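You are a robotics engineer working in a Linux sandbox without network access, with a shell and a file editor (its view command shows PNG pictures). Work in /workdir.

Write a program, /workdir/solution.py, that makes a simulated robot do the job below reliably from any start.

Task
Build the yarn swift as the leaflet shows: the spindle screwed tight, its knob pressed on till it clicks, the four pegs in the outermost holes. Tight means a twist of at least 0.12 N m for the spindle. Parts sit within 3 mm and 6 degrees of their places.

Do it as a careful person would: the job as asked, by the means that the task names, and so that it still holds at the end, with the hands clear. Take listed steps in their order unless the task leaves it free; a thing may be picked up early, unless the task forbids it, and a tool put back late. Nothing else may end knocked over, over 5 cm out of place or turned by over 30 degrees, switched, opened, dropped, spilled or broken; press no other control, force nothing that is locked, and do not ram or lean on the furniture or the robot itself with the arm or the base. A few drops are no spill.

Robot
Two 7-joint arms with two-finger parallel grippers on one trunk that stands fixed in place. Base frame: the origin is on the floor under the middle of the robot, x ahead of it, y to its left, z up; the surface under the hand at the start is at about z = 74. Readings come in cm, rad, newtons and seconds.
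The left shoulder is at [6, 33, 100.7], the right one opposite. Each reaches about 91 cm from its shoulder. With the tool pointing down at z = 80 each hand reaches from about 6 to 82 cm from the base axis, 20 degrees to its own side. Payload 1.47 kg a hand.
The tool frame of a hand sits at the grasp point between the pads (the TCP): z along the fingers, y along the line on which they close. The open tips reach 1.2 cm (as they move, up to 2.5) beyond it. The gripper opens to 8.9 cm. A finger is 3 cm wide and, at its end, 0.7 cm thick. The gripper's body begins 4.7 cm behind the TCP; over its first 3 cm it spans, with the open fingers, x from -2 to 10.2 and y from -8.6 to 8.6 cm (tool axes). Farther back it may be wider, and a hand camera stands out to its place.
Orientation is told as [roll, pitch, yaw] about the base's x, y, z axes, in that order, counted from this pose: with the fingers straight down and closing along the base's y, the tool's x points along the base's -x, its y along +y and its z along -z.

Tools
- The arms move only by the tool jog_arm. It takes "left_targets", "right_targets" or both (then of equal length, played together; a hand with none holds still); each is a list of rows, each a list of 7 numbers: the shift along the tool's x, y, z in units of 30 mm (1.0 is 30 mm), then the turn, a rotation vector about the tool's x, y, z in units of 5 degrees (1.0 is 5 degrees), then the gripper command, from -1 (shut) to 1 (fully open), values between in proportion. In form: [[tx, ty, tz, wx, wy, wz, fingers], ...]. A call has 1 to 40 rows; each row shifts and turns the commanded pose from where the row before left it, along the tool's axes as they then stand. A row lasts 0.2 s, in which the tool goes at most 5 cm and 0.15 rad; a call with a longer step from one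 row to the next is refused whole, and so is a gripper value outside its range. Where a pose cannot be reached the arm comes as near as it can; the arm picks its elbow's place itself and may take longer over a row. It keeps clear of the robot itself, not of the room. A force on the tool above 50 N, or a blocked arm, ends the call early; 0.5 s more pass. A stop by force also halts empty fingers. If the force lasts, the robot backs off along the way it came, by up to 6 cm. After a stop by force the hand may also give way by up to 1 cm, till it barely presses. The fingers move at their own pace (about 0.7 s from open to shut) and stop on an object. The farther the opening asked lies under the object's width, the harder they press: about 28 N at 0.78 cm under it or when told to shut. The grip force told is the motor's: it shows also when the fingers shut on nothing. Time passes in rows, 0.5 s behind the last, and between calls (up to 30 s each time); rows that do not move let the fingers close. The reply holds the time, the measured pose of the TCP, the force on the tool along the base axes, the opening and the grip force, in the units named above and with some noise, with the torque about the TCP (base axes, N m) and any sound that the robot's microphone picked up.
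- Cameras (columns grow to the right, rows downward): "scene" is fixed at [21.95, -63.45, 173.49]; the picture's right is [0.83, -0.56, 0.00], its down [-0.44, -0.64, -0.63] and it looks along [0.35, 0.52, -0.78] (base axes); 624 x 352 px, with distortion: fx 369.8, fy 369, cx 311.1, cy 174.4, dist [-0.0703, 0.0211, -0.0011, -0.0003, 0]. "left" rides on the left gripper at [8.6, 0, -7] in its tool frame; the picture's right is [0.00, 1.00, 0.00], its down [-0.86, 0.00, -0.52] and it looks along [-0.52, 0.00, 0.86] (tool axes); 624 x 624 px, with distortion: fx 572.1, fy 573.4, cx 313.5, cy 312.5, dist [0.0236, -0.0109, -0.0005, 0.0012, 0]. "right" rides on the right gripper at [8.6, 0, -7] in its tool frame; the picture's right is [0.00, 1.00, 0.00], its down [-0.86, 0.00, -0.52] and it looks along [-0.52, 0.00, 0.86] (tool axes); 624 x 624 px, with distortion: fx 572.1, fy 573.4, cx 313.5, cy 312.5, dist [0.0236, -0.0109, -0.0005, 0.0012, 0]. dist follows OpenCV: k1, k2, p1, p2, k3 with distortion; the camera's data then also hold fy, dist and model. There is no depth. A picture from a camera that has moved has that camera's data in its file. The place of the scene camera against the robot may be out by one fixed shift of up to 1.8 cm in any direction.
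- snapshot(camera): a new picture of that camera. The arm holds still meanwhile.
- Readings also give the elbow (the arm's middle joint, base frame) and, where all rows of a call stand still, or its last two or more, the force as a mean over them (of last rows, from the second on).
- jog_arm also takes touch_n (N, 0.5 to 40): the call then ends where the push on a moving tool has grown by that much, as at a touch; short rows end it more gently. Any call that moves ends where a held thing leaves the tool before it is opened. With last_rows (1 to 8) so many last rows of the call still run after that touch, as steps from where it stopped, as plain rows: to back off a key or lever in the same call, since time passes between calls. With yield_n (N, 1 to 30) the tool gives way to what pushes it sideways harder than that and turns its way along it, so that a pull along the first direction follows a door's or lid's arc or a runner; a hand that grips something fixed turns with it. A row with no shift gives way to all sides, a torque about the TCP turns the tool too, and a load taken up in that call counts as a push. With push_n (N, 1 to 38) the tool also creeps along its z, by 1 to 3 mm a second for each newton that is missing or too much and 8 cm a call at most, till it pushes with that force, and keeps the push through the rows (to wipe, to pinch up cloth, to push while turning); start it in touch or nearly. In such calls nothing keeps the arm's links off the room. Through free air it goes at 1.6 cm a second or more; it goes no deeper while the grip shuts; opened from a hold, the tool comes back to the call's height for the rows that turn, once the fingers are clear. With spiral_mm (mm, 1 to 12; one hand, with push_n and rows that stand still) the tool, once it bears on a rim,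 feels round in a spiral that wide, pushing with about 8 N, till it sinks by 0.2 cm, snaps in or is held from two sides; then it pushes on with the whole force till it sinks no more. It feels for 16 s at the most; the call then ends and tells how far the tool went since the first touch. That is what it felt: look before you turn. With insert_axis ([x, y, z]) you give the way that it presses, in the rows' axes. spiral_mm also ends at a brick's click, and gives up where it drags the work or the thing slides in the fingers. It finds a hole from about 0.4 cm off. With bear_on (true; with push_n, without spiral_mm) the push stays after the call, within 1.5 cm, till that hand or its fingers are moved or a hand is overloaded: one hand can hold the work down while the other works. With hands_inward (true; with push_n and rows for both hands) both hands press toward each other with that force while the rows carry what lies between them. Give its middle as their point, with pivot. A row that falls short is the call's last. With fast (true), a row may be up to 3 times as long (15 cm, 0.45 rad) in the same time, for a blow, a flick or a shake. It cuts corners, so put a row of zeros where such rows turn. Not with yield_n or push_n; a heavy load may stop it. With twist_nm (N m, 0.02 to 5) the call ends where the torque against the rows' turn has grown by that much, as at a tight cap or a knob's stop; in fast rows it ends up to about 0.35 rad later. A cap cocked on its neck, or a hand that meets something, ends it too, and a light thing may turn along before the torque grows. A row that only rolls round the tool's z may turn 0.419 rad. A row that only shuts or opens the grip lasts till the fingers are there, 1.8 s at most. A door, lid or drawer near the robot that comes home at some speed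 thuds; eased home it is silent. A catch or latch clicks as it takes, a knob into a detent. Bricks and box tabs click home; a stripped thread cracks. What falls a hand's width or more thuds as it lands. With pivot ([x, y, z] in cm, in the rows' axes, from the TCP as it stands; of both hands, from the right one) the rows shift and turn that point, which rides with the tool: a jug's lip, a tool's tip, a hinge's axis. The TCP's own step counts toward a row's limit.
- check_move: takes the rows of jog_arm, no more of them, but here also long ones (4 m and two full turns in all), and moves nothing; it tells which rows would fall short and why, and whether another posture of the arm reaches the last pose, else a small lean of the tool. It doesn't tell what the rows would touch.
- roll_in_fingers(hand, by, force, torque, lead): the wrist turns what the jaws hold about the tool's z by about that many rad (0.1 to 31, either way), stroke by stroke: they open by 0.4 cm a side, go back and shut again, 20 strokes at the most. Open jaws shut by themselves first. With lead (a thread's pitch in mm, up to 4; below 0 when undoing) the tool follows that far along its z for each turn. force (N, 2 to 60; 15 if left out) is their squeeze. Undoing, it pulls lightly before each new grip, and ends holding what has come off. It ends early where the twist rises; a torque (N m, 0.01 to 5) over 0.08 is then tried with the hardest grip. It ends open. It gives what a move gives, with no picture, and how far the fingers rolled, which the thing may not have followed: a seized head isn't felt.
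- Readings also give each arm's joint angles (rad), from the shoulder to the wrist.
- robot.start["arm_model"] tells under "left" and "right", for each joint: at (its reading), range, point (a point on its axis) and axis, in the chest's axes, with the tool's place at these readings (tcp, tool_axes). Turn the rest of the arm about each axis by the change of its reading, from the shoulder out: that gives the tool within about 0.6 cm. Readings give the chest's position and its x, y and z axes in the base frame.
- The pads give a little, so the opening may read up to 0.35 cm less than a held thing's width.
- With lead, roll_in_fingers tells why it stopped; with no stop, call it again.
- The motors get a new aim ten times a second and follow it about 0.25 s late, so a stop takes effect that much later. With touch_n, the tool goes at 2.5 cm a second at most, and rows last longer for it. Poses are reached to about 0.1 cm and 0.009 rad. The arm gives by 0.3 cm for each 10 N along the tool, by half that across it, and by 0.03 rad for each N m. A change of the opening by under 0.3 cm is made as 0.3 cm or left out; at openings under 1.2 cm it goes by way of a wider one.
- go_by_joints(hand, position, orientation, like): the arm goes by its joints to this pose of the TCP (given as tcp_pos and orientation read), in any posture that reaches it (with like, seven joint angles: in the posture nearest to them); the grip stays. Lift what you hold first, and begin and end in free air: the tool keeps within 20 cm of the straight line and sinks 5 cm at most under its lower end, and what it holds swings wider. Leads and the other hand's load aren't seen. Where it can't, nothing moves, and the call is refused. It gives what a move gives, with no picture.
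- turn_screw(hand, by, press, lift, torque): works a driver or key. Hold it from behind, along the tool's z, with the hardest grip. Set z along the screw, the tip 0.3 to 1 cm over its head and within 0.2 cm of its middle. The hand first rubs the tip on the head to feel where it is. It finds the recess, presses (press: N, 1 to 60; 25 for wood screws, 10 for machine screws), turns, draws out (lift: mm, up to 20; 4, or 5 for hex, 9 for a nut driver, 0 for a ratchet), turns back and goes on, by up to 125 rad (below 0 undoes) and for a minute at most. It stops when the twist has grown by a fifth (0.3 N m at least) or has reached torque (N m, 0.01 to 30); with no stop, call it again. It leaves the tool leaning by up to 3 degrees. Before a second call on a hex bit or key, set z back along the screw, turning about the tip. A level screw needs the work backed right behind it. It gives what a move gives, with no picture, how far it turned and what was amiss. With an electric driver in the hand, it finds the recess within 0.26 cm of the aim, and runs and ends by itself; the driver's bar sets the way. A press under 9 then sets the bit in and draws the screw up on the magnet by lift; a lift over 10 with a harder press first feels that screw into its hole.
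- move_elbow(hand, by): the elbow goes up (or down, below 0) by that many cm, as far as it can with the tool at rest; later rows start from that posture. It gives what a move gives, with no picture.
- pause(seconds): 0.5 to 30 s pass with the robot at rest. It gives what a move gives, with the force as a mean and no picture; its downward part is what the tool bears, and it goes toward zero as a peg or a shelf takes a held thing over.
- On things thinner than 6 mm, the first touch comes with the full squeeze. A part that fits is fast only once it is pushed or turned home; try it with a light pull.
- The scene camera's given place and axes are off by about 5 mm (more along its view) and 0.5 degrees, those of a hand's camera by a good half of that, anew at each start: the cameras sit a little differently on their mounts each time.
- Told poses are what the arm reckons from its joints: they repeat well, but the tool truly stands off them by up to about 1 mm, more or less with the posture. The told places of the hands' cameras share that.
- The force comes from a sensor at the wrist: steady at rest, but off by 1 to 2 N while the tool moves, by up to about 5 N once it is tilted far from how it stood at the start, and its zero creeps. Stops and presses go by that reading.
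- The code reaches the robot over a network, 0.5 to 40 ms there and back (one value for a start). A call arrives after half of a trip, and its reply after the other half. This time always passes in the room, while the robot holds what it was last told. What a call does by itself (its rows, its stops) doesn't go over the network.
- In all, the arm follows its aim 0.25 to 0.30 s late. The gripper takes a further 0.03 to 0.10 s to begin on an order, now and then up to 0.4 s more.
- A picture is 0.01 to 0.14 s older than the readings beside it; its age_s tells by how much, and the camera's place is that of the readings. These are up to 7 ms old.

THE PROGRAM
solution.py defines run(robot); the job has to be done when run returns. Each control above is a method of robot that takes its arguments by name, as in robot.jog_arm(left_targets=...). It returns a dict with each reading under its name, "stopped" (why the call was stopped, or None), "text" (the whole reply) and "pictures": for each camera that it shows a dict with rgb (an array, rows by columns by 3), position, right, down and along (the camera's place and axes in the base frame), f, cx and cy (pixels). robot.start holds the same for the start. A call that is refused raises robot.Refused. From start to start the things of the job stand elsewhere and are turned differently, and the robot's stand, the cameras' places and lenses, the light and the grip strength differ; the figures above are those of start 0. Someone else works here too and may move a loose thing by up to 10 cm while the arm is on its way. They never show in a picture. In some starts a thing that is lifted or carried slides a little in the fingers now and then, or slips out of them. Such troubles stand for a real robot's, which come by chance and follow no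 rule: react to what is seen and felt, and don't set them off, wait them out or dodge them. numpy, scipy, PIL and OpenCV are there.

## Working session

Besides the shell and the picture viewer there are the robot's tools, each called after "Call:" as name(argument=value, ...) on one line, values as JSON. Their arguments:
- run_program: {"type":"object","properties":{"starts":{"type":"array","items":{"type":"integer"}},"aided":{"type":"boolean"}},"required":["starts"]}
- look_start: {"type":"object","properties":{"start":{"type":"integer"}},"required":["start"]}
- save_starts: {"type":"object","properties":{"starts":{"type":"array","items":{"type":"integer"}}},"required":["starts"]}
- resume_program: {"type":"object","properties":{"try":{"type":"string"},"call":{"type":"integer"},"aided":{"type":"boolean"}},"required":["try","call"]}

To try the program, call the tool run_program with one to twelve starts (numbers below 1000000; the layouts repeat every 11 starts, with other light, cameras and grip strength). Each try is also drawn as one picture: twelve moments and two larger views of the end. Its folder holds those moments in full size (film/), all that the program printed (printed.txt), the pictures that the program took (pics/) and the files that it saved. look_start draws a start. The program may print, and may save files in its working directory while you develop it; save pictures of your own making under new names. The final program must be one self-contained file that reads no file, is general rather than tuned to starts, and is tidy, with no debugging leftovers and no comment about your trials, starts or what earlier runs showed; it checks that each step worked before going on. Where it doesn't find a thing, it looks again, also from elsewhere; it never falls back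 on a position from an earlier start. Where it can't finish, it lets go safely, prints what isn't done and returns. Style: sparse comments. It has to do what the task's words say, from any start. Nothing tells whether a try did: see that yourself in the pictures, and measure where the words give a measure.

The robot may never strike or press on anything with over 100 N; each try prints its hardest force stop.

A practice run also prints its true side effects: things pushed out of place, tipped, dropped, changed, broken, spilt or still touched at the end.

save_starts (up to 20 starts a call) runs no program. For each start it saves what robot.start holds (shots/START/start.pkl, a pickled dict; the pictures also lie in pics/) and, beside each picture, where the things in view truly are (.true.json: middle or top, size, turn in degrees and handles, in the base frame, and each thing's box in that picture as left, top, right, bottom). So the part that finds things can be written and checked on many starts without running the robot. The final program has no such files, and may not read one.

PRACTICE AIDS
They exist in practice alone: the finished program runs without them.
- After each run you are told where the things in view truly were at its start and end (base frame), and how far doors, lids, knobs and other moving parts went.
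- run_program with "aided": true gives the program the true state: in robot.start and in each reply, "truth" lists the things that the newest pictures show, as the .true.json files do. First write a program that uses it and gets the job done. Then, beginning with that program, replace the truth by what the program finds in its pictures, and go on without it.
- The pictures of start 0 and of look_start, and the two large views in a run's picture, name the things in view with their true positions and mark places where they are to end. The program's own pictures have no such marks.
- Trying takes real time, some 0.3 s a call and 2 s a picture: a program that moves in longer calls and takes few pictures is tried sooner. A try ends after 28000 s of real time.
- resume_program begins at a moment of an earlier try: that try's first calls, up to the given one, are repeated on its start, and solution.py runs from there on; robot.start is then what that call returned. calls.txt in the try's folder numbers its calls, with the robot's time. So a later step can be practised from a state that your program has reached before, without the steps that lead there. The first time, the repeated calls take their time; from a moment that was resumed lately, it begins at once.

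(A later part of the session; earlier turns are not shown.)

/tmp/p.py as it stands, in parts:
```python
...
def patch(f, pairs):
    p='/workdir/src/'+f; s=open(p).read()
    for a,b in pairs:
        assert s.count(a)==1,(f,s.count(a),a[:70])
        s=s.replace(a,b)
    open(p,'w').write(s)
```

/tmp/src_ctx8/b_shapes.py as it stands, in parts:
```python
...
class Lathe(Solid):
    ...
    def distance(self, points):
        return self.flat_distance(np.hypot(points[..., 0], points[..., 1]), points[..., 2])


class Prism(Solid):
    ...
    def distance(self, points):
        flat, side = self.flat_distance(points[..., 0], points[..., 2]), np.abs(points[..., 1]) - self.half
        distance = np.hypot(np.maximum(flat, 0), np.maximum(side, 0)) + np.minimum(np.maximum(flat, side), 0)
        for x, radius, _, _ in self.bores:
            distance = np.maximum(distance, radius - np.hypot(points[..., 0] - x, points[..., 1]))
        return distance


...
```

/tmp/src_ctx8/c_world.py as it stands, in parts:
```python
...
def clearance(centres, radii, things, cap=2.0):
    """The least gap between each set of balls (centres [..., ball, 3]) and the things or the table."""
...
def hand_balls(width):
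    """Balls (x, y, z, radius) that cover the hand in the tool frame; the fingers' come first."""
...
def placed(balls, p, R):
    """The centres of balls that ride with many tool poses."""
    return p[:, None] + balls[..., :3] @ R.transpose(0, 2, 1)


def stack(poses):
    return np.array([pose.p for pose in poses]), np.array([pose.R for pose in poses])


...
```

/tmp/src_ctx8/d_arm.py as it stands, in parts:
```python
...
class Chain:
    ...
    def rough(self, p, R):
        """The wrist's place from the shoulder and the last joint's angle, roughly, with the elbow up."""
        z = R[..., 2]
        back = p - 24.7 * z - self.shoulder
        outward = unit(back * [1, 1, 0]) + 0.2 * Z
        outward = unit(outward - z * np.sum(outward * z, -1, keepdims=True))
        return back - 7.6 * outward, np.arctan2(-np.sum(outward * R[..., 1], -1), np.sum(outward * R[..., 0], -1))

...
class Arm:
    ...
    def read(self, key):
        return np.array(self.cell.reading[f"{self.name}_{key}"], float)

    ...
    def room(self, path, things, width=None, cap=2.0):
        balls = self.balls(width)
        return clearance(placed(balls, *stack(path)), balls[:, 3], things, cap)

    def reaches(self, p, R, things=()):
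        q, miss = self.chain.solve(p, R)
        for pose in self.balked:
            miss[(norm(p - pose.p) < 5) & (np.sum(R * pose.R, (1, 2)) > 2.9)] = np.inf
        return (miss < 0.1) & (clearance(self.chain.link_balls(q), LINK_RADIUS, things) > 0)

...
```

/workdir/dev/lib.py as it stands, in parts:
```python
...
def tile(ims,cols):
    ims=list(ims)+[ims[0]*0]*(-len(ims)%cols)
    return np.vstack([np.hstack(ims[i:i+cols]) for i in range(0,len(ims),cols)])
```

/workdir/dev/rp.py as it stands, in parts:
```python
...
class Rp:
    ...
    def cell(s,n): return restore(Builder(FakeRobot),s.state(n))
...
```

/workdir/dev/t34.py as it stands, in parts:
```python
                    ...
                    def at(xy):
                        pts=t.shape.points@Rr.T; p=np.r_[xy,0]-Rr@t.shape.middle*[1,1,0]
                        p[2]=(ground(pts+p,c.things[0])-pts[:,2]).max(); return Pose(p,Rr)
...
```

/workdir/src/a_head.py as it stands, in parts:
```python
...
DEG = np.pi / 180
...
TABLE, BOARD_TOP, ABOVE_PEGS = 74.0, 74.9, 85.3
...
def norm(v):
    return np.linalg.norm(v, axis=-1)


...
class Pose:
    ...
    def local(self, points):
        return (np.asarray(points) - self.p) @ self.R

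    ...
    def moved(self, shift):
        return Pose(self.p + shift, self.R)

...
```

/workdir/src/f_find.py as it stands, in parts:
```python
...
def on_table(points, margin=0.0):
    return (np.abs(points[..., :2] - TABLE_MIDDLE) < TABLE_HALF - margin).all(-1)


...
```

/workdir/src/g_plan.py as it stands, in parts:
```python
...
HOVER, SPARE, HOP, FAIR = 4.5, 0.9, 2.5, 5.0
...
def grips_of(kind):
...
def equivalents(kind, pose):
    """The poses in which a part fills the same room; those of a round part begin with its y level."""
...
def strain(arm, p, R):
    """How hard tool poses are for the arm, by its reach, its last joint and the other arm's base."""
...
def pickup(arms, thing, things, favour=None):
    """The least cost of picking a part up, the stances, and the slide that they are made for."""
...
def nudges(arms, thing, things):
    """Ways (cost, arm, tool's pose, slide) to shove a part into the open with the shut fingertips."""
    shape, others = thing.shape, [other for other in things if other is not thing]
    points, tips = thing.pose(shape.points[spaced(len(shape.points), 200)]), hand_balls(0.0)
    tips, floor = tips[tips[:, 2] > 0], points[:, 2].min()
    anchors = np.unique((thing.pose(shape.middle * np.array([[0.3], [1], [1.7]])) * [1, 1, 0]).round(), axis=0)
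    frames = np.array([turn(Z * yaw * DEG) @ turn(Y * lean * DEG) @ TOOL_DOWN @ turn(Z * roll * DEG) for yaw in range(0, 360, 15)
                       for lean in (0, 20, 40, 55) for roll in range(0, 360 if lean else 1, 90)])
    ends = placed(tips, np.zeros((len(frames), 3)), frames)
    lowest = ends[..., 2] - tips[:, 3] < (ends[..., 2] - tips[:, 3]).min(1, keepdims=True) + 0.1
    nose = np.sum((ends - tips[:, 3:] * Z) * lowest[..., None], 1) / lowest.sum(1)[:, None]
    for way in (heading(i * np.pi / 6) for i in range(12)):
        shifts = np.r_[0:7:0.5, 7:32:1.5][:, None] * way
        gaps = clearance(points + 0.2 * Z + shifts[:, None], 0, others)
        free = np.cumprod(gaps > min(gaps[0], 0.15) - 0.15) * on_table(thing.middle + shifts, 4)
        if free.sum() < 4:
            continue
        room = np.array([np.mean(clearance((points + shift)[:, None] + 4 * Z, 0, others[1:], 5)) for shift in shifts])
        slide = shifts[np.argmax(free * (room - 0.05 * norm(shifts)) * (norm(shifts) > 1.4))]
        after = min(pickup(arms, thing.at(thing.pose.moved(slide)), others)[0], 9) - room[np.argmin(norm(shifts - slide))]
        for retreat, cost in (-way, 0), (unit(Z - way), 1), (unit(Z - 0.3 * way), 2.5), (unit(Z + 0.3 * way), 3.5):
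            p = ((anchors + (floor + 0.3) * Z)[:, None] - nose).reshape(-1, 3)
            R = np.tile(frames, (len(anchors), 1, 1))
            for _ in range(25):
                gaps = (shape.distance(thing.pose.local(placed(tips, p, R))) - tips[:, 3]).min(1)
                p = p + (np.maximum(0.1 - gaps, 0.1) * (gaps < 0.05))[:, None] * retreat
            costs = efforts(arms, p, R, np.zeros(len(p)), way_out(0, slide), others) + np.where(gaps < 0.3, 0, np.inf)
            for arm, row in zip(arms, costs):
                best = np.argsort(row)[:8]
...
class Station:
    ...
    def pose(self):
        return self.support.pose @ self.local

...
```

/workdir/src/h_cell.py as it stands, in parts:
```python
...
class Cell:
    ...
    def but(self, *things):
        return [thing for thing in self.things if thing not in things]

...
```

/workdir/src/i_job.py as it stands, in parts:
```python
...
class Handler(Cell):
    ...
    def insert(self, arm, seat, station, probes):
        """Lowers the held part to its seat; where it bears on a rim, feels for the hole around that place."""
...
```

```bash
cd /workdir && python3 - <<'E'
import sys; sys.path.insert(0,'/tmp')
from p import patch
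patch('g_plan.py',[("""        shifts = np.r_[0:7:0.5, 7:32:1.5][:, None] * way
        gaps = clearance(points + 0.2 * Z + shifts[:, None], 0, others)
        free = np.cumprod(gaps > min(gaps[0], 0.15) - 0.15) * on_table(thing.middle + shifts, 4)
""","""        shifts = lengths[:, None] * way
        gaps = clearance(points + 0.2 * Z + shifts[:, None], 0, others)
        free = np.cumprod(gaps > min(gaps[0], 0.15) - 0.15 - 0.02 * lengths) * on_table(thing.middle + shifts, 4)
"""),
("""        slide = shifts[np.argmax(free * (room - 0.05 * norm(shifts)) * (norm(shifts) > 1.4))]
        after = min(pickup(arms, thing.at(thing.pose.moved(slide)), others)[0], 9) - room[np.argmin(norm(shifts - slide))]
""","""        end = np.argmax(free * (room + np.minimum(lengths, 3) - 0.05 * lengths))
        slide = shifts[end]
        after = min(pickup(arms, thing.at(thing.pose.moved(slide)), others)[0], 14) - room[end]
"""),
("""    tips, floor = tips[tips[:, 2] > 0], points[:, 2].min()
""","""    tips, floor, lengths = tips[tips[:, 2] > 0], points[:, 2].min(), np.r_[0:7:0.5, 7:32:1.5]
""")])
E
export OMP_NUM_THREADS=1; (timeout 560 python3 dev/t34.py 0 > /tmp/o0.txt 2>&1 &); timeout 560 python3 dev/t42.py 1; cat /tmp/o0.txt
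```

```text
== 46 700 0
  at [ 83.3 -13.2  75.1] 12 [(10.9, 'right', [82.6, -11.6, 78.4], 40, [-0.0, -17.5, 0.0]), (12.4, 'right', [82.6, -9.5, 78.8], 40, [-0.0, -17.5, 0.0])] 4 s
  at [ 83.3 -30.7  75.1] 24 [(9.8, 'right', [83.5, -25.1, 77.1], 40, [-0.0, -3.0, 0.0]), (10.2, 'right', [82.5, -36.5, 77.1], 40, [0.0, 3.0, 0.0])] 8 s
  at [ 83.3 -33.7  75.1] 24 [(9.8, 'right', [83.5, -28.1, 77.1], 40, [-0.0, -3.0, 0.0]), (9.8, 'right', [83.5, -39.6, 77.1], 40, [0.0, 3.0, 0.0])] 7 s
  at [ 83.3 -36.7  75.1] 24 [(9.8, 'right', [83.5, -31.1, 77.1], 40, [-0.0, -3.0, 0.0]), (9.8, 'right', [83.5, -42.6, 77.1], 40, [0.0, 3.0, 0.0])] 7 s
  at [ 83.3 -39.7  75.1] 24 [(9.8, 'right', [82.5, -33.6, 77.1], 40, [-0.0, -3.0, 0.0]), (9.8, 'right', [82.6, -45.4, 77.1], 40, [0.0, 3.0, 0.0])] 7 s
== 46 700 12
  swivel 35
  at [83.3 -1.2 75.1] 7 [(14.0, 'right', [82.6, 0.2, 78.5], 40, [0.0, 3.0, 0.0]), (15.1, 'right', [82.9, 1.2, 79.0], 40, [-0.7, 1.3, 0.0])] 3 s
  swivel 9
  at [83.3  1.8 75.5] 9 [(14.5, 'left', [82.8, 2.4, 78.8], 40, [-0.8, -1.3, 0.0]), (14.6, 'left', [82.8, 1.6, 78.8], 40, [-0.7, 1.3, 0.0])] 5 s
  at [82.6  0.5 75.8] 24 [(12.5, 'right', [82.6, -1.6, 78.9], 40, [0.0, 3.0, 0.0]), (12.8, 'left', [82.5, 1.6, 79.1], 40, [-0.0, -3.0, 0.0])] 5 s
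== 46 473 0
  at [ 82.2 -12.7  75.7] 7 [(1.4, 'right', [82.6, -14.5, 78.8], 40, [-0.0, -13.0, 0.0]), (2.9, 'right', [81.6, -12.5, 79.0], 40, [-0.0, -13.0, 0.0])] 3 s
  plan 12.6 right 18 board [-0.7  0.7 -0. ] 7 s
```

```bash
cd /workdir && cat > /tmp/a.py <<'E'
exec(open('/workdir/dev/rp.py').read())
c=Rp('runs/029_start46').cell(700); t=[t for t in c.free if t.kind=='peg'][0]; others=c.but(t)
lf=next(o for o in others if o.kind=='leaflet'); print(lf.pose.p,lf.pose.yaw/DEG, c.things[0].pose.yaw/DEG)
u=t.at(t.pose.moved(-17.5*Y))
for dx in 0,.5,1,2,3,5: print(dx,pickup(c.arms,u.at(u.pose.moved(dx*X)),others)[0])
print([(round(float(n[0]),1),n[3].round(1).tolist()) for n in nudges(c.arms,u,others)])
P=t.pose(t.shape.points[::5])
for dy in range(-20,40,4): print(dy,[round(float(o.shape.distance(o.pose.local(P+dy*Y+.2*Z)).min()),2) for o in (lf,others[0])],end=';')
E
OMP_NUM_THREADS=1 python3 /tmp/a.py; cat /tmp/o0.txt; grep -h '"swift leaflet"' -A8 shots/*/pics/000_scene.true.json | tr -d ' \n' | sed 's/"name"/\n/g' | grep leaflet | cut -c1-110
```

```text
[83.83 -2.02 74.  ] 0.5022996787775356 -0.16546120903672926
0 inf
0.5 inf
1 inf
2 inf
3 inf
5 inf
[(10.8, [3.0, 0.0, 0.0]), (12.5, [3.0, 0.0, 0.0]), (13.5, [3.0, 0.0, 0.0]), (11.2, [2.6, 1.5, 0.0]), (12.9, [2.6, 1.5, 0.0]), (13.9, [2.6, 1.5, 0.0]), (10.9, [1.5, 2.6, 0.0]), (11.5, [1.5, 2.6, 0.0]), (13.0, [1.5, 2.6, 0.0]), (14.0, [1.5, 2.6, 0.0]), (10.2, [0.0, 3.0, 0.0]), (11.2, [0.0, 3.0, 0.0]), (12.7, [0.0, 3.0, 0.0]), (13.7, [0.0, 3.0, 0.0]), (9.8, [-0.0, -3.0, 0.0]), (10.8, [-0.0, -3.0, 0.0]), (12.3, [-0.0, -3.0, 0.0]), (13.3, [-0.0, -3.0, 0.0]), (10.8, [1.5, -2.6, 0.0]), (12.3, [1.5, -2.6, 0.0]), (13.3, [1.5, -2.6, 0.0]), (10.7, [2.6, -1.5, 0.0]), (12.3, [2.6, -1.5, 0.0]), (13.3, [2.6, -1.5, 0.0])]
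-20 [5.52, 0.19];-16 [1.79, 0.17];-12 [0.16, 0.17];-8 [0.13, 0.15];-4 [-0.04, 0.15];0 [-0.08, 0.12];4 [-0.11, 0.12];8 [-0.15, 0.12];12 [-0.17, 0.1];16 [-0.19, 0.1];20 [-0.24, 0.08];24 [-0.26, 0.08];28 [-0.3, 0.05];32 [-0.33, 0.05];36 [-0.3, 0.03];98 0 peg [ 99.2 -32.1  75.1] y0 -3 ax [ 0.2  1.  -0. ] [(7.8, 'leaflet'), (16.6, 'peg')] 0 [] 2
:"swiftleaflet","centre":[93.3,17.7,87.3],"size":[42.0,19.3,26.5],"yaw":-90.0,"tilt":0,"foot_top_z":[74.0,100.
```

```bash
cd /workdir && cat > /tmp/a.py <<'E'
exec(open('/workdir/dev/rp.py').read())
c=Rp('runs/029_start46').cell(700); t=[t for t in c.free if t.kind=='peg'][0]; others=c.but(t); arm=c.arms[1]; G=grips_of('peg')
for dx,dy in (1,-17.5),(3,-17.5),(3,-30):
    u=t.at(t.pose.moved([dx,dy,0]))
    (fp,fR),(gp,gR)=stack(equivalents('peg',u.pose)),stack(G.poses)
    p,R=placed(gp,fp,fR).reshape(-1,3),(fR[:,None]@gR).reshape(-1,3,3); W=np.tile(G.widths,len(fp))
    lean,slant=np.arccos(np.clip(-R[:,2,2],-1,1)),np.abs(R[:,2,1])
    a=(lean<75*DEG)&(slant<.72); s=np.isfinite(np.maximum(strain(arm,p,R),strain(arm,p-HOVER*R[...,2],R)))
    print(dx,dy,a.sum(),(a&s).sum(),'min slant',slant[a&s].min())
    for i in np.flatnonzero(a&s)[np.argsort(slant[a&s]+.01*lean[a&s])][:200]:
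        balls=hand_balls(round(W[i]+SPARE,1)); C=placed(balls,p[i:i+1],R[i:i+1])[0]; r=balls[:,3]+.4*(balls[:,3]>1)
        g=[((C[:,2]-TABLE-r).min(),'table',int((C[:,2]-r).argmin()))]+[((o.shape.distance(o.pose.local(C))-r).min(),o.kind,int((o.shape.distance(o.pose.local(C))-r).argmin())) for o in others]
        if min(g)[0]>-.15: print('   ',W[i],G.costs[i%len(gp)],round(lean[i]/DEG),round(np.arcsin(slant[i])/DEG),min(g),round(float(norm(arm.chain.rough(p[i],R[i])[0])),1),arm.reaches(p[i:i+1],R[i:i+1],others))
E
OMP_NUM_THREADS=1 python3 /tmp/a.py | cut -c1-150 | head -50; cat /tmp/o0.txt
```

```text
1 -17.5 1540 364 min slant 0.4997134801461831
3 -17.5 1540 294 min slant 0.4997134801461831
    1.3 1.5 30 30 (np.float64(-0.14811079443143738), 'table', 28) 60.8 [ True]
    1.3 1.5 30 30 (np.float64(-0.14811079443143738), 'table', 54) 60.8 [ True]
    1.3 1.5 34 30 (np.float64(-0.12477389279019346), 'table', 28) 61.4 [ True]
    1.3 1.5 34 30 (np.float64(-0.12477389279019346), 'table', 54) 61.4 [ True]
    1.3 1.5 34 30 (np.float64(-0.1261370620627872), 'table', 0) 61.4 [ True]
    1.3 1.5 34 30 (np.float64(-0.1261370620627872), 'table', 82) 61.4 [ True]
3 -30 1540 248 min slant 0.4997134801461831
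    1.3 1.5 30 30 (np.float64(-0.14811079443143738), 'table', 28) 61.9 [ True]
    1.3 1.5 30 30 (np.float64(-0.14811079443143738), 'table', 54) 61.9 [ True]
    1.3 1.5 34 30 (np.float64(-0.12477389279019346), 'table', 28) 63.2 [ True]
    1.3 1.5 34 30 (np.float64(-0.12477389279019346), 'table', 54) 63.2 [ True]
    1.3 1.5 34 30 (np.float64(-0.1261370620627872), 'table', 0) 61.1 [ True]
    1.3 1.5 34 30 (np.float64(-0.1261370620627872), 'table', 82) 61.1 [ True]
98 0 peg [ 99.2 -32.1  75.1] y0 -3 ax [ 0.2  1.  -0. ] [(7.8, 'leaflet'), (16.6, 'peg')] 0 [] 2
69 cases 1 bad 98 swivels 14 hops [60  9] time 100
```

```bash
cd /workdir; ls; ls src dev | head -100; wc -l src/*
```

```text
data
dev
pics
runs
shots
solution.py
src
start0
tab.py
v
dev:
base0.py
base1.py
build.py
e1.py
holds.py
lg.py
lib.py
m1.py
m10.py
m11.py
m2.py
m3.py
m4.py
m5.py
m6.py
m7.py
m8.py
m9.py
maps.py
model1.py
mont.py
p1.py
p2.py
p3.py
p4.py
p5.py
pb.py
restore.py
rp.py
showlog.py
sum.py
svshow.py
svshow2.py
t1.py
t10.py
t11.py
t12.py
t13.py
t14.py
t15.py
t16.py
t17.py
t18.py
t19.py
t2.py
t20.py
t21.py
t22.py
t23.py
t24.py
t3.py
t30.py
t31.py
t32.py
t33.py
t34.py
t4.py
t40.py
t41.py
t42.py
t5.py
t6.py
t7.py
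t8.py
t9.py
vis0.py
wrap.py
x1.py
x2.py
x4.py
zoom.py

src:
a_head.py
b_shapes.py
c_world.py
d_arm.py
e_sight.py
f_find.py
g_plan.py
h_cell.py
i_job.py
   109 src/a_head.py
   210 src/b_shapes.py
    82 src/c_world.py
   246 src/d_arm.py
   229 src/e_sight.py
   302 src/f_find.py
   282 src/g_plan.py
   290 src/h_cell.py
   487 src/i_job.py
  2237 total
```

```bash
cd /workdir; cat src/a_head.py src/b_shapes.py src/c_world.py
```

```text
"""Builds the yarn swift of the leaflet with two arms and their hand cameras. Lengths are in cm."""
import contextlib
import copy
import functools
import itertools

import cv2
import numpy as np
from scipy.optimize import linprog
from scipy.spatial.transform import Rotation

DEG = np.pi / 180
X, Y, Z = np.eye(3)
TOOL_DOWN = np.diag([-1.0, 1.0, -1.0])
TABLE, BOARD_TOP, ABOVE_PEGS = 74.0, 74.9, 85.3
TABLE_MIDDLE, TABLE_HALF = np.array([62.0, 0.0]), np.array([40.0, 66.0])
OPEN, LINK_RADIUS = 8.9, 6.0
LIKELY, SURE = 0.3, 0.55


# ---------------------------------------------------------------- geometry

def unit(v):
    return v / np.maximum(np.linalg.norm(v, axis=-1, keepdims=True), 1e-12)


def norm(v):
    return np.linalg.norm(v, axis=-1)


def turn(vector):
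    return Rotation.from_rotvec(vector).as_matrix()


def turn_of(matrix):
    return Rotation.from_matrix(matrix).as_rotvec()


def angle(a, b):
    return np.arccos(np.clip(np.sum(unit(a) * unit(b), axis=-1), -1, 1))


def swing(a, b):
    """The shortest turn that takes direction a to b."""
    axis = np.cross(a, b)
    if norm(axis) < 1e-9:
        axis = np.cross(a, X if abs(a[0]) < 0.9 else Y)
    return turn(unit(axis) * angle(a, b))


def wrap(a, period=2 * np.pi):
    return (a + period / 2) % period - period / 2


def heading(yaw):
    return np.array([np.cos(yaw), np.sin(yaw), 0.0])


def grid(one, other, reach, step):
    steps = np.arange(-round(reach / step), round(reach / step) + 1) * step
    return (steps[:, None, None] * one + steps[:, None] * other).reshape(-1, 3)


class Pose:
    def __init__(self, p=(0, 0, 0), R=None):
        self.p = np.array(p, float)
        self.R = np.eye(3) if R is None else np.array(R, float)

    def __matmul__(self, other):
        return Pose(self(other.p), self.R @ other.R)

    def __call__(self, points):
        return np.asarray(points) @ self.R.T + self.p

    def local(self, points):
        return (np.asarray(points) - self.p) @ self.R

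    def inv(self):
        return Pose(-self.R.T @ self.p, self.R.T)

    def moved(self, shift):
        return Pose(self.p + shift, self.R)

    def back(self, distance):
        return self.moved(-distance * self.axis)

    def turned(self, R, about):
        return Pose(about + R @ (self.p - about), R @ self.R)

    def toward(self, other, share):
        return Pose(self.p + share * (other.p - self.p), turn(share * turn_of(other.R @ self.R.T)) @ self.R)

    def gap(self, other):
        return norm(self.p - other.p), norm(turn_of(self.R @ other.R.T))

    @property
    def axis(self):
        return self.R[:, 2]

    @property
    def yaw(self):
        return np.arctan2(self.R[1, 0], self.R[0, 0])


def level(p, yaw=0.0):
    return Pose(p, turn(Z * yaw))


CAMERA = Pose([8.64, 0, -7], turn(-Y * np.arcsin(0.51716)) @ turn(Z * np.pi / 2))


# ---------------------------------------------------------------- shapes

class Solid:
    """A shape made from a flat outline (counter-clockwise), with its edges, skin and distance field."""
    CELL = 0.025

    def __init__(self, outline, paints):
        self.outline = np.array(outline, float)
        count = len(self.outline)
        self.paints = [paints] * count if isinstance(paints, str) else paints
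        self.runs = np.roll(self.outline, -1, 0) - self.outline
        self.normals = unit(self.runs[:, ::-1] * [1, -1])
        before = np.roll(self.normals, 1, 0)
        self.convex = before[:, 0] * self.normals[:, 1] - before[:, 1] * self.normals[:, 0] > 1e-6
        self._edges, self._skin = [], []

    def add_edges(self, points, tangent, one, other, paint):
        rows = np.broadcast_arrays(points, tangent, one, other)
        self._edges.append([r.reshape(-1, 3) for r in rows] + [np.full(rows[0].size // 3, PAINTS.index(paint))])

    def add_skin(self, points, normal, paint):
        rows = np.broadcast_arrays(points, normal)
        self._skin.append([r.reshape(-1, 3) for r in rows] + [np.full(rows[0].size // 3, PAINTS.index(paint))])

    def along(self, i, spacing):
        count = int(np.ceil(norm(self.runs[i]) / spacing))
        return self.outline[i] + self.runs[i] * ((np.arange(count) + 0.5) / count)[:, None]

    def finish(self, outlines):
        self.points, self.tangents, self.one, self.other, self.paint = map(np.concatenate, zip(*self._edges))
        self.skin, self.skin_normals, self.skin_paint = map(np.concatenate, zip(*self._skin))
        self.sharp = np.sum(self.one * self.other, 1) < 0.5
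        self.low, self.high = self.points.min(0), self.points.max(0)
        self.middle, self.radius = (self.low + self.high) / 2, norm(self.high - self.low) / 2
        self.corners = np.array(list(itertools.product(*zip(self.low, self.high))))
        corners = np.concatenate(outlines)
        self.origin = corners.min(0) - 1.5
        mask = np.zeros(np.ceil((corners.max(0) + 1.5 - self.origin) / self.CELL).astype(int)[::-1], np.uint8)
        for outline in outlines:
            cv2.fillPoly(mask, [np.round((outline - self.origin) / self.CELL * 16).astype(np.int32)], 1, shift=4)
        outside, inside = (cv2.distanceTransform(m, cv2.DIST_L2, 5) for m in (1 - mask, mask))
        self.field = (outside - inside + mask) * self.CELL

    def balls(self):
        """Balls (x, y, z, radius) that cover the solid."""
        counts = np.ceil((self.high - self.low) / (0.7 if self.round else 1.1)).astype(int)
        cell = (self.high - self.low) / counts
        centres = self.low + cell * (np.indices(counts).reshape(3, -1).T + 0.5)
        centres = centres[self.distance(centres) < 0.3 * cell.max()]
        return np.c_[centres, np.full(len(centres), 0.7 * cell.max())]

    def flat_distance(self, a, b):
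        cell = (np.stack([a, b], -1) - self.origin) / self.CELL
        near = np.clip(np.round(cell), 0, np.array(self.field.shape[::-1]) - 1).astype(int)
        beyond = np.maximum(norm(cell - near) - 1, 0) * self.CELL
        return self.field[near[..., 1], near[..., 0]] + beyond

    def contour(self, eye, creases=True):
        """Which edge samples may show from the eye, and which of those lie on the silhouette."""
        sight = eye - self.points
        one, other = np.sum(sight * self.one, 1) > 0, np.sum(sight * self.other, 1) > 0
        index = np.flatnonzero((one != other) | (one & self.sharp & creases))
        return index, (one != other)[index]

    def hides(self, points, eye, margin):
        """Whether the solid, grown by margin, lies between the points and the eye."""
        ray = unit(eye - points) + 1e-9
        a, b = (self.low - 0.2 - points) / ray, (self.high + 0.2 - points) / ray
        enter = np.maximum(np.minimum(a, b).max(1), 0.1 + 3 * max(margin, 0))
        leave = np.minimum(np.maximum(a, b).min(1), norm(eye - points))
        hidden = np.zeros(len(points), bool)
        i = np.flatnonzero(leave > enter)
        if len(i):
            steps = enter[i, None] + (leave - enter)[i, None] * np.linspace(0, 1, 20)
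            hidden[i] = (self.distance(points[i, None] + ray[i, None] * steps[..., None]) < margin).any(1)
        return hidden


class Lathe(Solid):
    """An outline of (radius, height) spun about z."""
    round = True

    def __init__(self, outline, paints, facets=48):
        super().__init__(outline, paints)
        phi = np.arange(facets) * 2 * np.pi / facets

        def spin(flat, at):
            flat = np.atleast_2d(flat)[:, None]
            return np.stack(np.broadcast_arrays(flat[..., 0] * np.cos(at), flat[..., 0] * np.sin(at), flat[..., 1]), -1)

        half = np.pi / facets
        for i, (corner, run, normal) in enumerate(zip(self.outline, self.runs, self.normals)):
            if corner[0] > 0 and self.convex[i]:
                at = phi if corner[0] > 0.75 else phi[::2]
                self.add_edges(spin(corner, at), spin([1, 0], at + np.pi / 2), spin(self.normals[i - 1], at),
                               spin(normal, at), self.paints[i])
            if corner[0] + run[0] / 2 > 0:
                self.add_skin(spin(self.along(i, 0.35), phi[::3]), spin(normal, phi[::3]), self.paints[i])
                if abs(run[1]) > 0:
                    self.add_edges(spin(self.along(i, 0.15), phi), spin(unit(run), phi), spin(normal, phi - half),
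                                   spin(normal, phi + half), self.paints[i])
        self.finish([self.outline, self.outline * [-1, 1]])

    def distance(self, points):
        return self.flat_distance(np.hypot(points[..., 0], points[..., 1]), points[..., 2])


class Prism(Solid):
    """An outline in (x, z) drawn out along y, with bores (x, radius, bottom, top) along z."""
    round = False

    def __init__(self, outline, width, paint, bores=(), spacing=0.3):
        super().__init__(outline, paint)
        self.half, self.bores = width / 2, bores

        def lift(flat, y=0.0):
            flat = np.atleast_2d(flat)[:, None]
            return np.stack(np.broadcast_arrays(flat[..., 0], np.atleast_1d(y), flat[..., 1]), -1)

        count = int(np.ceil(width / spacing))
        across = (np.arange(count) + 0.5) * width / count - self.half
        for i, (corner, run, normal) in enumerate(zip(self.outline, self.runs, self.normals)):
            if self.convex[i]:
                self.add_edges(lift(corner, across), Y, lift(self.normals[i - 1]), lift(normal), paint)
            self.add_skin(lift(self.along(i, 2 * spacing), across[::2]), lift(normal), paint)
            for side in (-1, 1):
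                self.add_edges(lift(self.along(i, spacing), side * self.half), lift(unit(run)), lift(normal),
                               side * Y, paint)
                self.add_skin(lift(self.along(i, 2 * spacing) - 0.1 * normal, side * self.half), side * Y, paint)
        out = np.array([heading(a) for a in np.arange(24) * np.pi / 12])
        for x, radius, bottom, top in bores:
            for z, normal in ((bottom, -Z), (top, Z)):
                self.add_edges([x, 0, z] + radius * out, np.cross(Z, out), -out, normal, paint)
        self.finish([self.outline])

    def distance(self, points):
        flat, side = self.flat_distance(points[..., 0], points[..., 2]), np.abs(points[..., 1]) - self.half
        distance = np.hypot(np.maximum(flat, 0), np.maximum(side, 0)) + np.minimum(np.maximum(flat, side), 0)
        for x, radius, _, _ in self.bores:
            distance = np.maximum(distance, radius - np.hypot(points[..., 0] - x, points[..., 1]))
        return distance


def block(length, width, height, paint, bores=(), spacing=0.3):
    outline = [(-length / 2, 0), (length / 2, 0), (length / 2, height), (-length / 2, height)]
    return Prism(outline, width, paint, bores, spacing)


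def lap_bar(length, width, height, paint, notch_up, bore, holes=()):
    a, n, h = length / 2, width / 2 + 0.03, height
    outline = [(-a, 0), (a, 0), (a, h), (n + 0.1, h), (n, h - 0.1), (n, h / 2), (-n, h / 2), (-n, h - 0.1),
               (-n - 0.1, h), (-a, h)]
    if not notch_up:
        outline = [(-x, h - z) for x, z in outline]
    bores = [(0, bore, 0, h / 2) if notch_up else (0, bore, h / 2, h)] + [(x, 0.54, 0, h) for x in holes]
    return Prism(outline, width, paint, bores)


def ring(outer, inner, height, paint):
    return Lathe([(inner, 0), (outer, 0), (outer, height), (inner, height)], paint)


def dome(radius, centre, start, count):
    return [(radius * np.sin(a), centre + radius * np.cos(a)) for a in np.linspace(start, 0, count)]


# The least and the most of log(red / green), log(blue / green) and log brightness against the grey board.
COLOURS = {
    "wood": [(0.15, -0.47, 0.0), (0.29, -0.24, 1.4)],
    "dark": [(0.22, -0.42, -0.9), (0.46, -0.14, 0.5)],
    "blue": [(-0.75, 0.06, -0.9), (-0.3, 0.26, 1.4)],
    "white": [(-0.04, -0.13, 0.45), (0.09, 0.03, 1.4)],
    "yellow": [(0.05, -1.3, 0.0), (0.25, -0.68, 1.4)],
    "green": [(-0.8, -0.65, -0.8), (-0.38, -0.35, 0.9)],
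    "pink": [(0.36, 0.05, 0.0), (0.68, 0.22, 1.4)],
    "red": [(0.65, -0.3, -0.6), (1.4, 0.0, 1.2)],
    "grey": [(-0.05, -0.06, -0.6), (0.05, 0.06, 0.35)],
    "steel": [(-0.06, -0.12, -0.8), (0.1, 0.06, 1.2)],
}
PAINTS = list(COLOURS)
PEG_HOLE, CRANK_HOLE, KNOB_CENTRE = 15.5, 6.0, 0.9 * Z
ARM_HOLES = [side * (PEG_HOLE - 3 * i) for side in (-1, 1) for i in range(3)]
SHAPES = {
    "foot": lap_bar(23, 3.6, 2.4, "dark", True, 0.4),
    "cross foot": lap_bar(23, 3.6, 2.4, "wood", False, 0.45),
    "blue arm": lap_bar(34, 3, 1.8, "blue", True, 0.73, ARM_HOLES),
    "white arm": lap_bar(34, 3, 1.8, "white", False, 0.73, ARM_HOLES + [CRANK_HOLE]),
    "washer": ring(2.07, 0.73, 0.8, "white"),
    "hub disc": ring(1.7, 0.73, 0.8, "yellow"),
    "spindle": Lathe([(0, 0), (0.27, 0), (0.37, 0.12), (0.37, 2.0), (1.5, 2.0), (1.5, 3.13), (1.43, 3.2), (0.7, 3.2),
                      (0.7, 6.55), (0.58, 6.7), (0.45, 6.7), (0.45, 7.6), (0.35, 7.7), (0, 7.7)],
                     ["steel"] * 3 + ["wood"] * 11),
    "knob": Lathe([(0, 1.2), (0.48, 1.2), (0.48, 0)] + dome(1.4, 0.9, 2.27, 10), "green"),
    "peg": Lathe([(0, 0), (0.38, 0), (0.5, 0.15), (0.5, 1.5), (1.2, 1.5), (1.2, 1.9), (0.65, 2.45)]
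                 + dome(1.0, 8.6, 2.43, 9), ["wood"] * 7 + ["pink"] * 9),
    "crank pin": Lathe([(0, 0), (0.38, 0), (0.5, 0.15), (0.5, 1.5), (0.9, 1.5), (0.9, 2.1), (0.4, 2.1), (0.4, 6.05),
                        (0.3, 6.2), (0, 6.2)], "wood"),
    "crank grip": Lathe([(0.46, 0), (0.8, 0), (1.05, 0.8), (1.05, 2.8), (0.8, 3.6), (0.46, 3.6)], "red"),
    "board": Prism([(-17, -1), (17, -1), (17, 0.9), (-17, 0.9)], 82, "grey", spacing=1.0),
    "long rack": block(22.5, 3.55, 2, "dark", [(x, 0.54, 0, 2) for x in (-9.45, -3.15, 3.15, 9.45)]),
    "short rack": block(10.9, 3.55, 2, "dark", [(3.75, 0.54, 0, 2), (-3.75, 0.45, 0, 2)]),
    "rail": block(4.8, 1, 0.6, "dark"),
    "dowel": Lathe([(0, 0), (0.35, 0), (0.35, 1.1), (0, 1.1)], "dark"),
    "leaflet": Prism([(0, 0), (19.3, 0), (14, 26.5), (13.5, 26.5)], 42, "white", spacing=1.0),
}
FIXTURES = [("long rack", 10.5, -27.45, 90), ("short rack", 10, 23.75, 90), ("dowel", 10, 35.4, 0)]
FIXTURES += [("rail", -1.5, y, 0) for y in (-17.2, -19.8, -26.4, -28.6)]


# ---------------------------------------------------------------- things and room

class Trouble(Exception):
    """A step did not go as planned; the message tells what was seen or felt."""


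class Moved(Trouble):
    """The swift was found away from where it had been."""


class Stuck(Trouble):
    """A part is not to be found or not to be reached."""


class Thing:
    def __init__(self, kind, pose, loose=True, shape=None):
        self.kind, self.shape, self.pose, self.loose = kind, shape or SHAPES[kind], pose, loose
        self.entry, self.station = 0.0, None

    def at(self, pose):
        return Thing(self.kind, pose, self.loose)

    @property
    def middle(self):
        return self.pose(self.shape.middle)


def clearance(centres, radii, things, cap=2.0):
    """The least gap between each set of balls (centres [..., ball, 3]) and the things or the table."""
    radii = np.broadcast_to(radii, centres.shape[:-1])
    gap = np.minimum(centres[..., 2] - TABLE - radii, cap)
    flat = centres.reshape(-1, 3)
    low, high = flat.min(0) - radii.max() - cap, flat.max(0) + radii.max() + cap
    for thing in things:
        box = thing.pose(thing.shape.corners)
        if (box.min(0) > high).any() or (box.max(0) < low).any():
            continue
        near = centres[..., 2] - radii - box[:, 2].max() < gap
        local = thing.pose.local(centres[near])
        gap[near] = np.minimum(gap[near], thing.shape.distance(local) - radii[near])
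    return gap.min(-1)


def finger_reach(width):
    """How far the fingertips stand beyond the TCP."""
    return np.sqrt(5.5 ** 2 - (width / 2 - 0.9) ** 2) - 2.94


@functools.lru_cache(None)
def hand_balls(width):
    """Balls (x, y, z, radius) that cover the hand in the tool frame; the fingers' come first."""
    y, z = width / 2, finger_reach(width)
    finger = [(x, y + 0.35, z - back, 0.35) for x in (-1.22, -0.6, 0, 0.6, 1.22) for back in np.arange(0.33, 4, 0.57)]
    finger += [(x, y + 0.35, z - 0.13, 0.13) for x in (-1.38, 1.38)]
    finger += [(x, y + 0.95, z - back, 0.45) for x in (-0.4, 0.4) for back in (1.4, 2.1, 2.8, 3.5, 4.2)]
    hinge = np.array([y + 1.0, z - 4.8])
    knuckle = np.array([np.interp(width, [0, 4.4, 8.9], at) for at in ([4.7, 6.4, 8.0], [-4.3, -5.3, -6.8])])
    finger += [(x, *(hinge + share * ([2.0, -6.8] - hinge)), 0.7) for x in (-0.9, 0.9) for share in (0, 0.4)]
    finger += [(0, *(hinge + share * (knuckle - hinge)), 1.1) for share in (0.4, 0.7, 1)]
    body = [(x, y, -6.1, 1.7) for x in (-1.1, 1.1) for y in (-4.1, -2, 0, 2, 4.1)]
    body += [(0, y, -9.6, 3.5) for y in (-2.7, 0, 2.7)] + [(0, y, -13.8, 4.2) for y in (-1.9, 1.9)]
    body += [(0, 0, z, 4.7) for z in (-17.5, -21.5, -25.5)]
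    body += [(9.0, 0, -8.1, 2.7), (6.3, 0, -10.0, 1.4), (4.5, 0, -11.2, 1.4), (-4.3, 0, -10.2, 2.9)]
    finger = np.array(finger)
    return np.concatenate([finger, finger * [1, -1, 1, 1], body])


def placed(balls, p, R):
    """The centres of balls that ride with many tool poses."""
    return p[:, None] + balls[..., :3] @ R.transpose(0, 2, 1)


def stack(poses):
    return np.array([pose.p for pose in poses]), np.array([pose.R for pose in poses])


def line(start, end, step=1.0, step_turn=0.08):
    distance, twist = start.gap(end)
    count = int(max(1, np.ceil(distance / step), np.ceil(twist / step_turn)))
    return [start.toward(end, (i + 1) / count) for i in range(count)]
```

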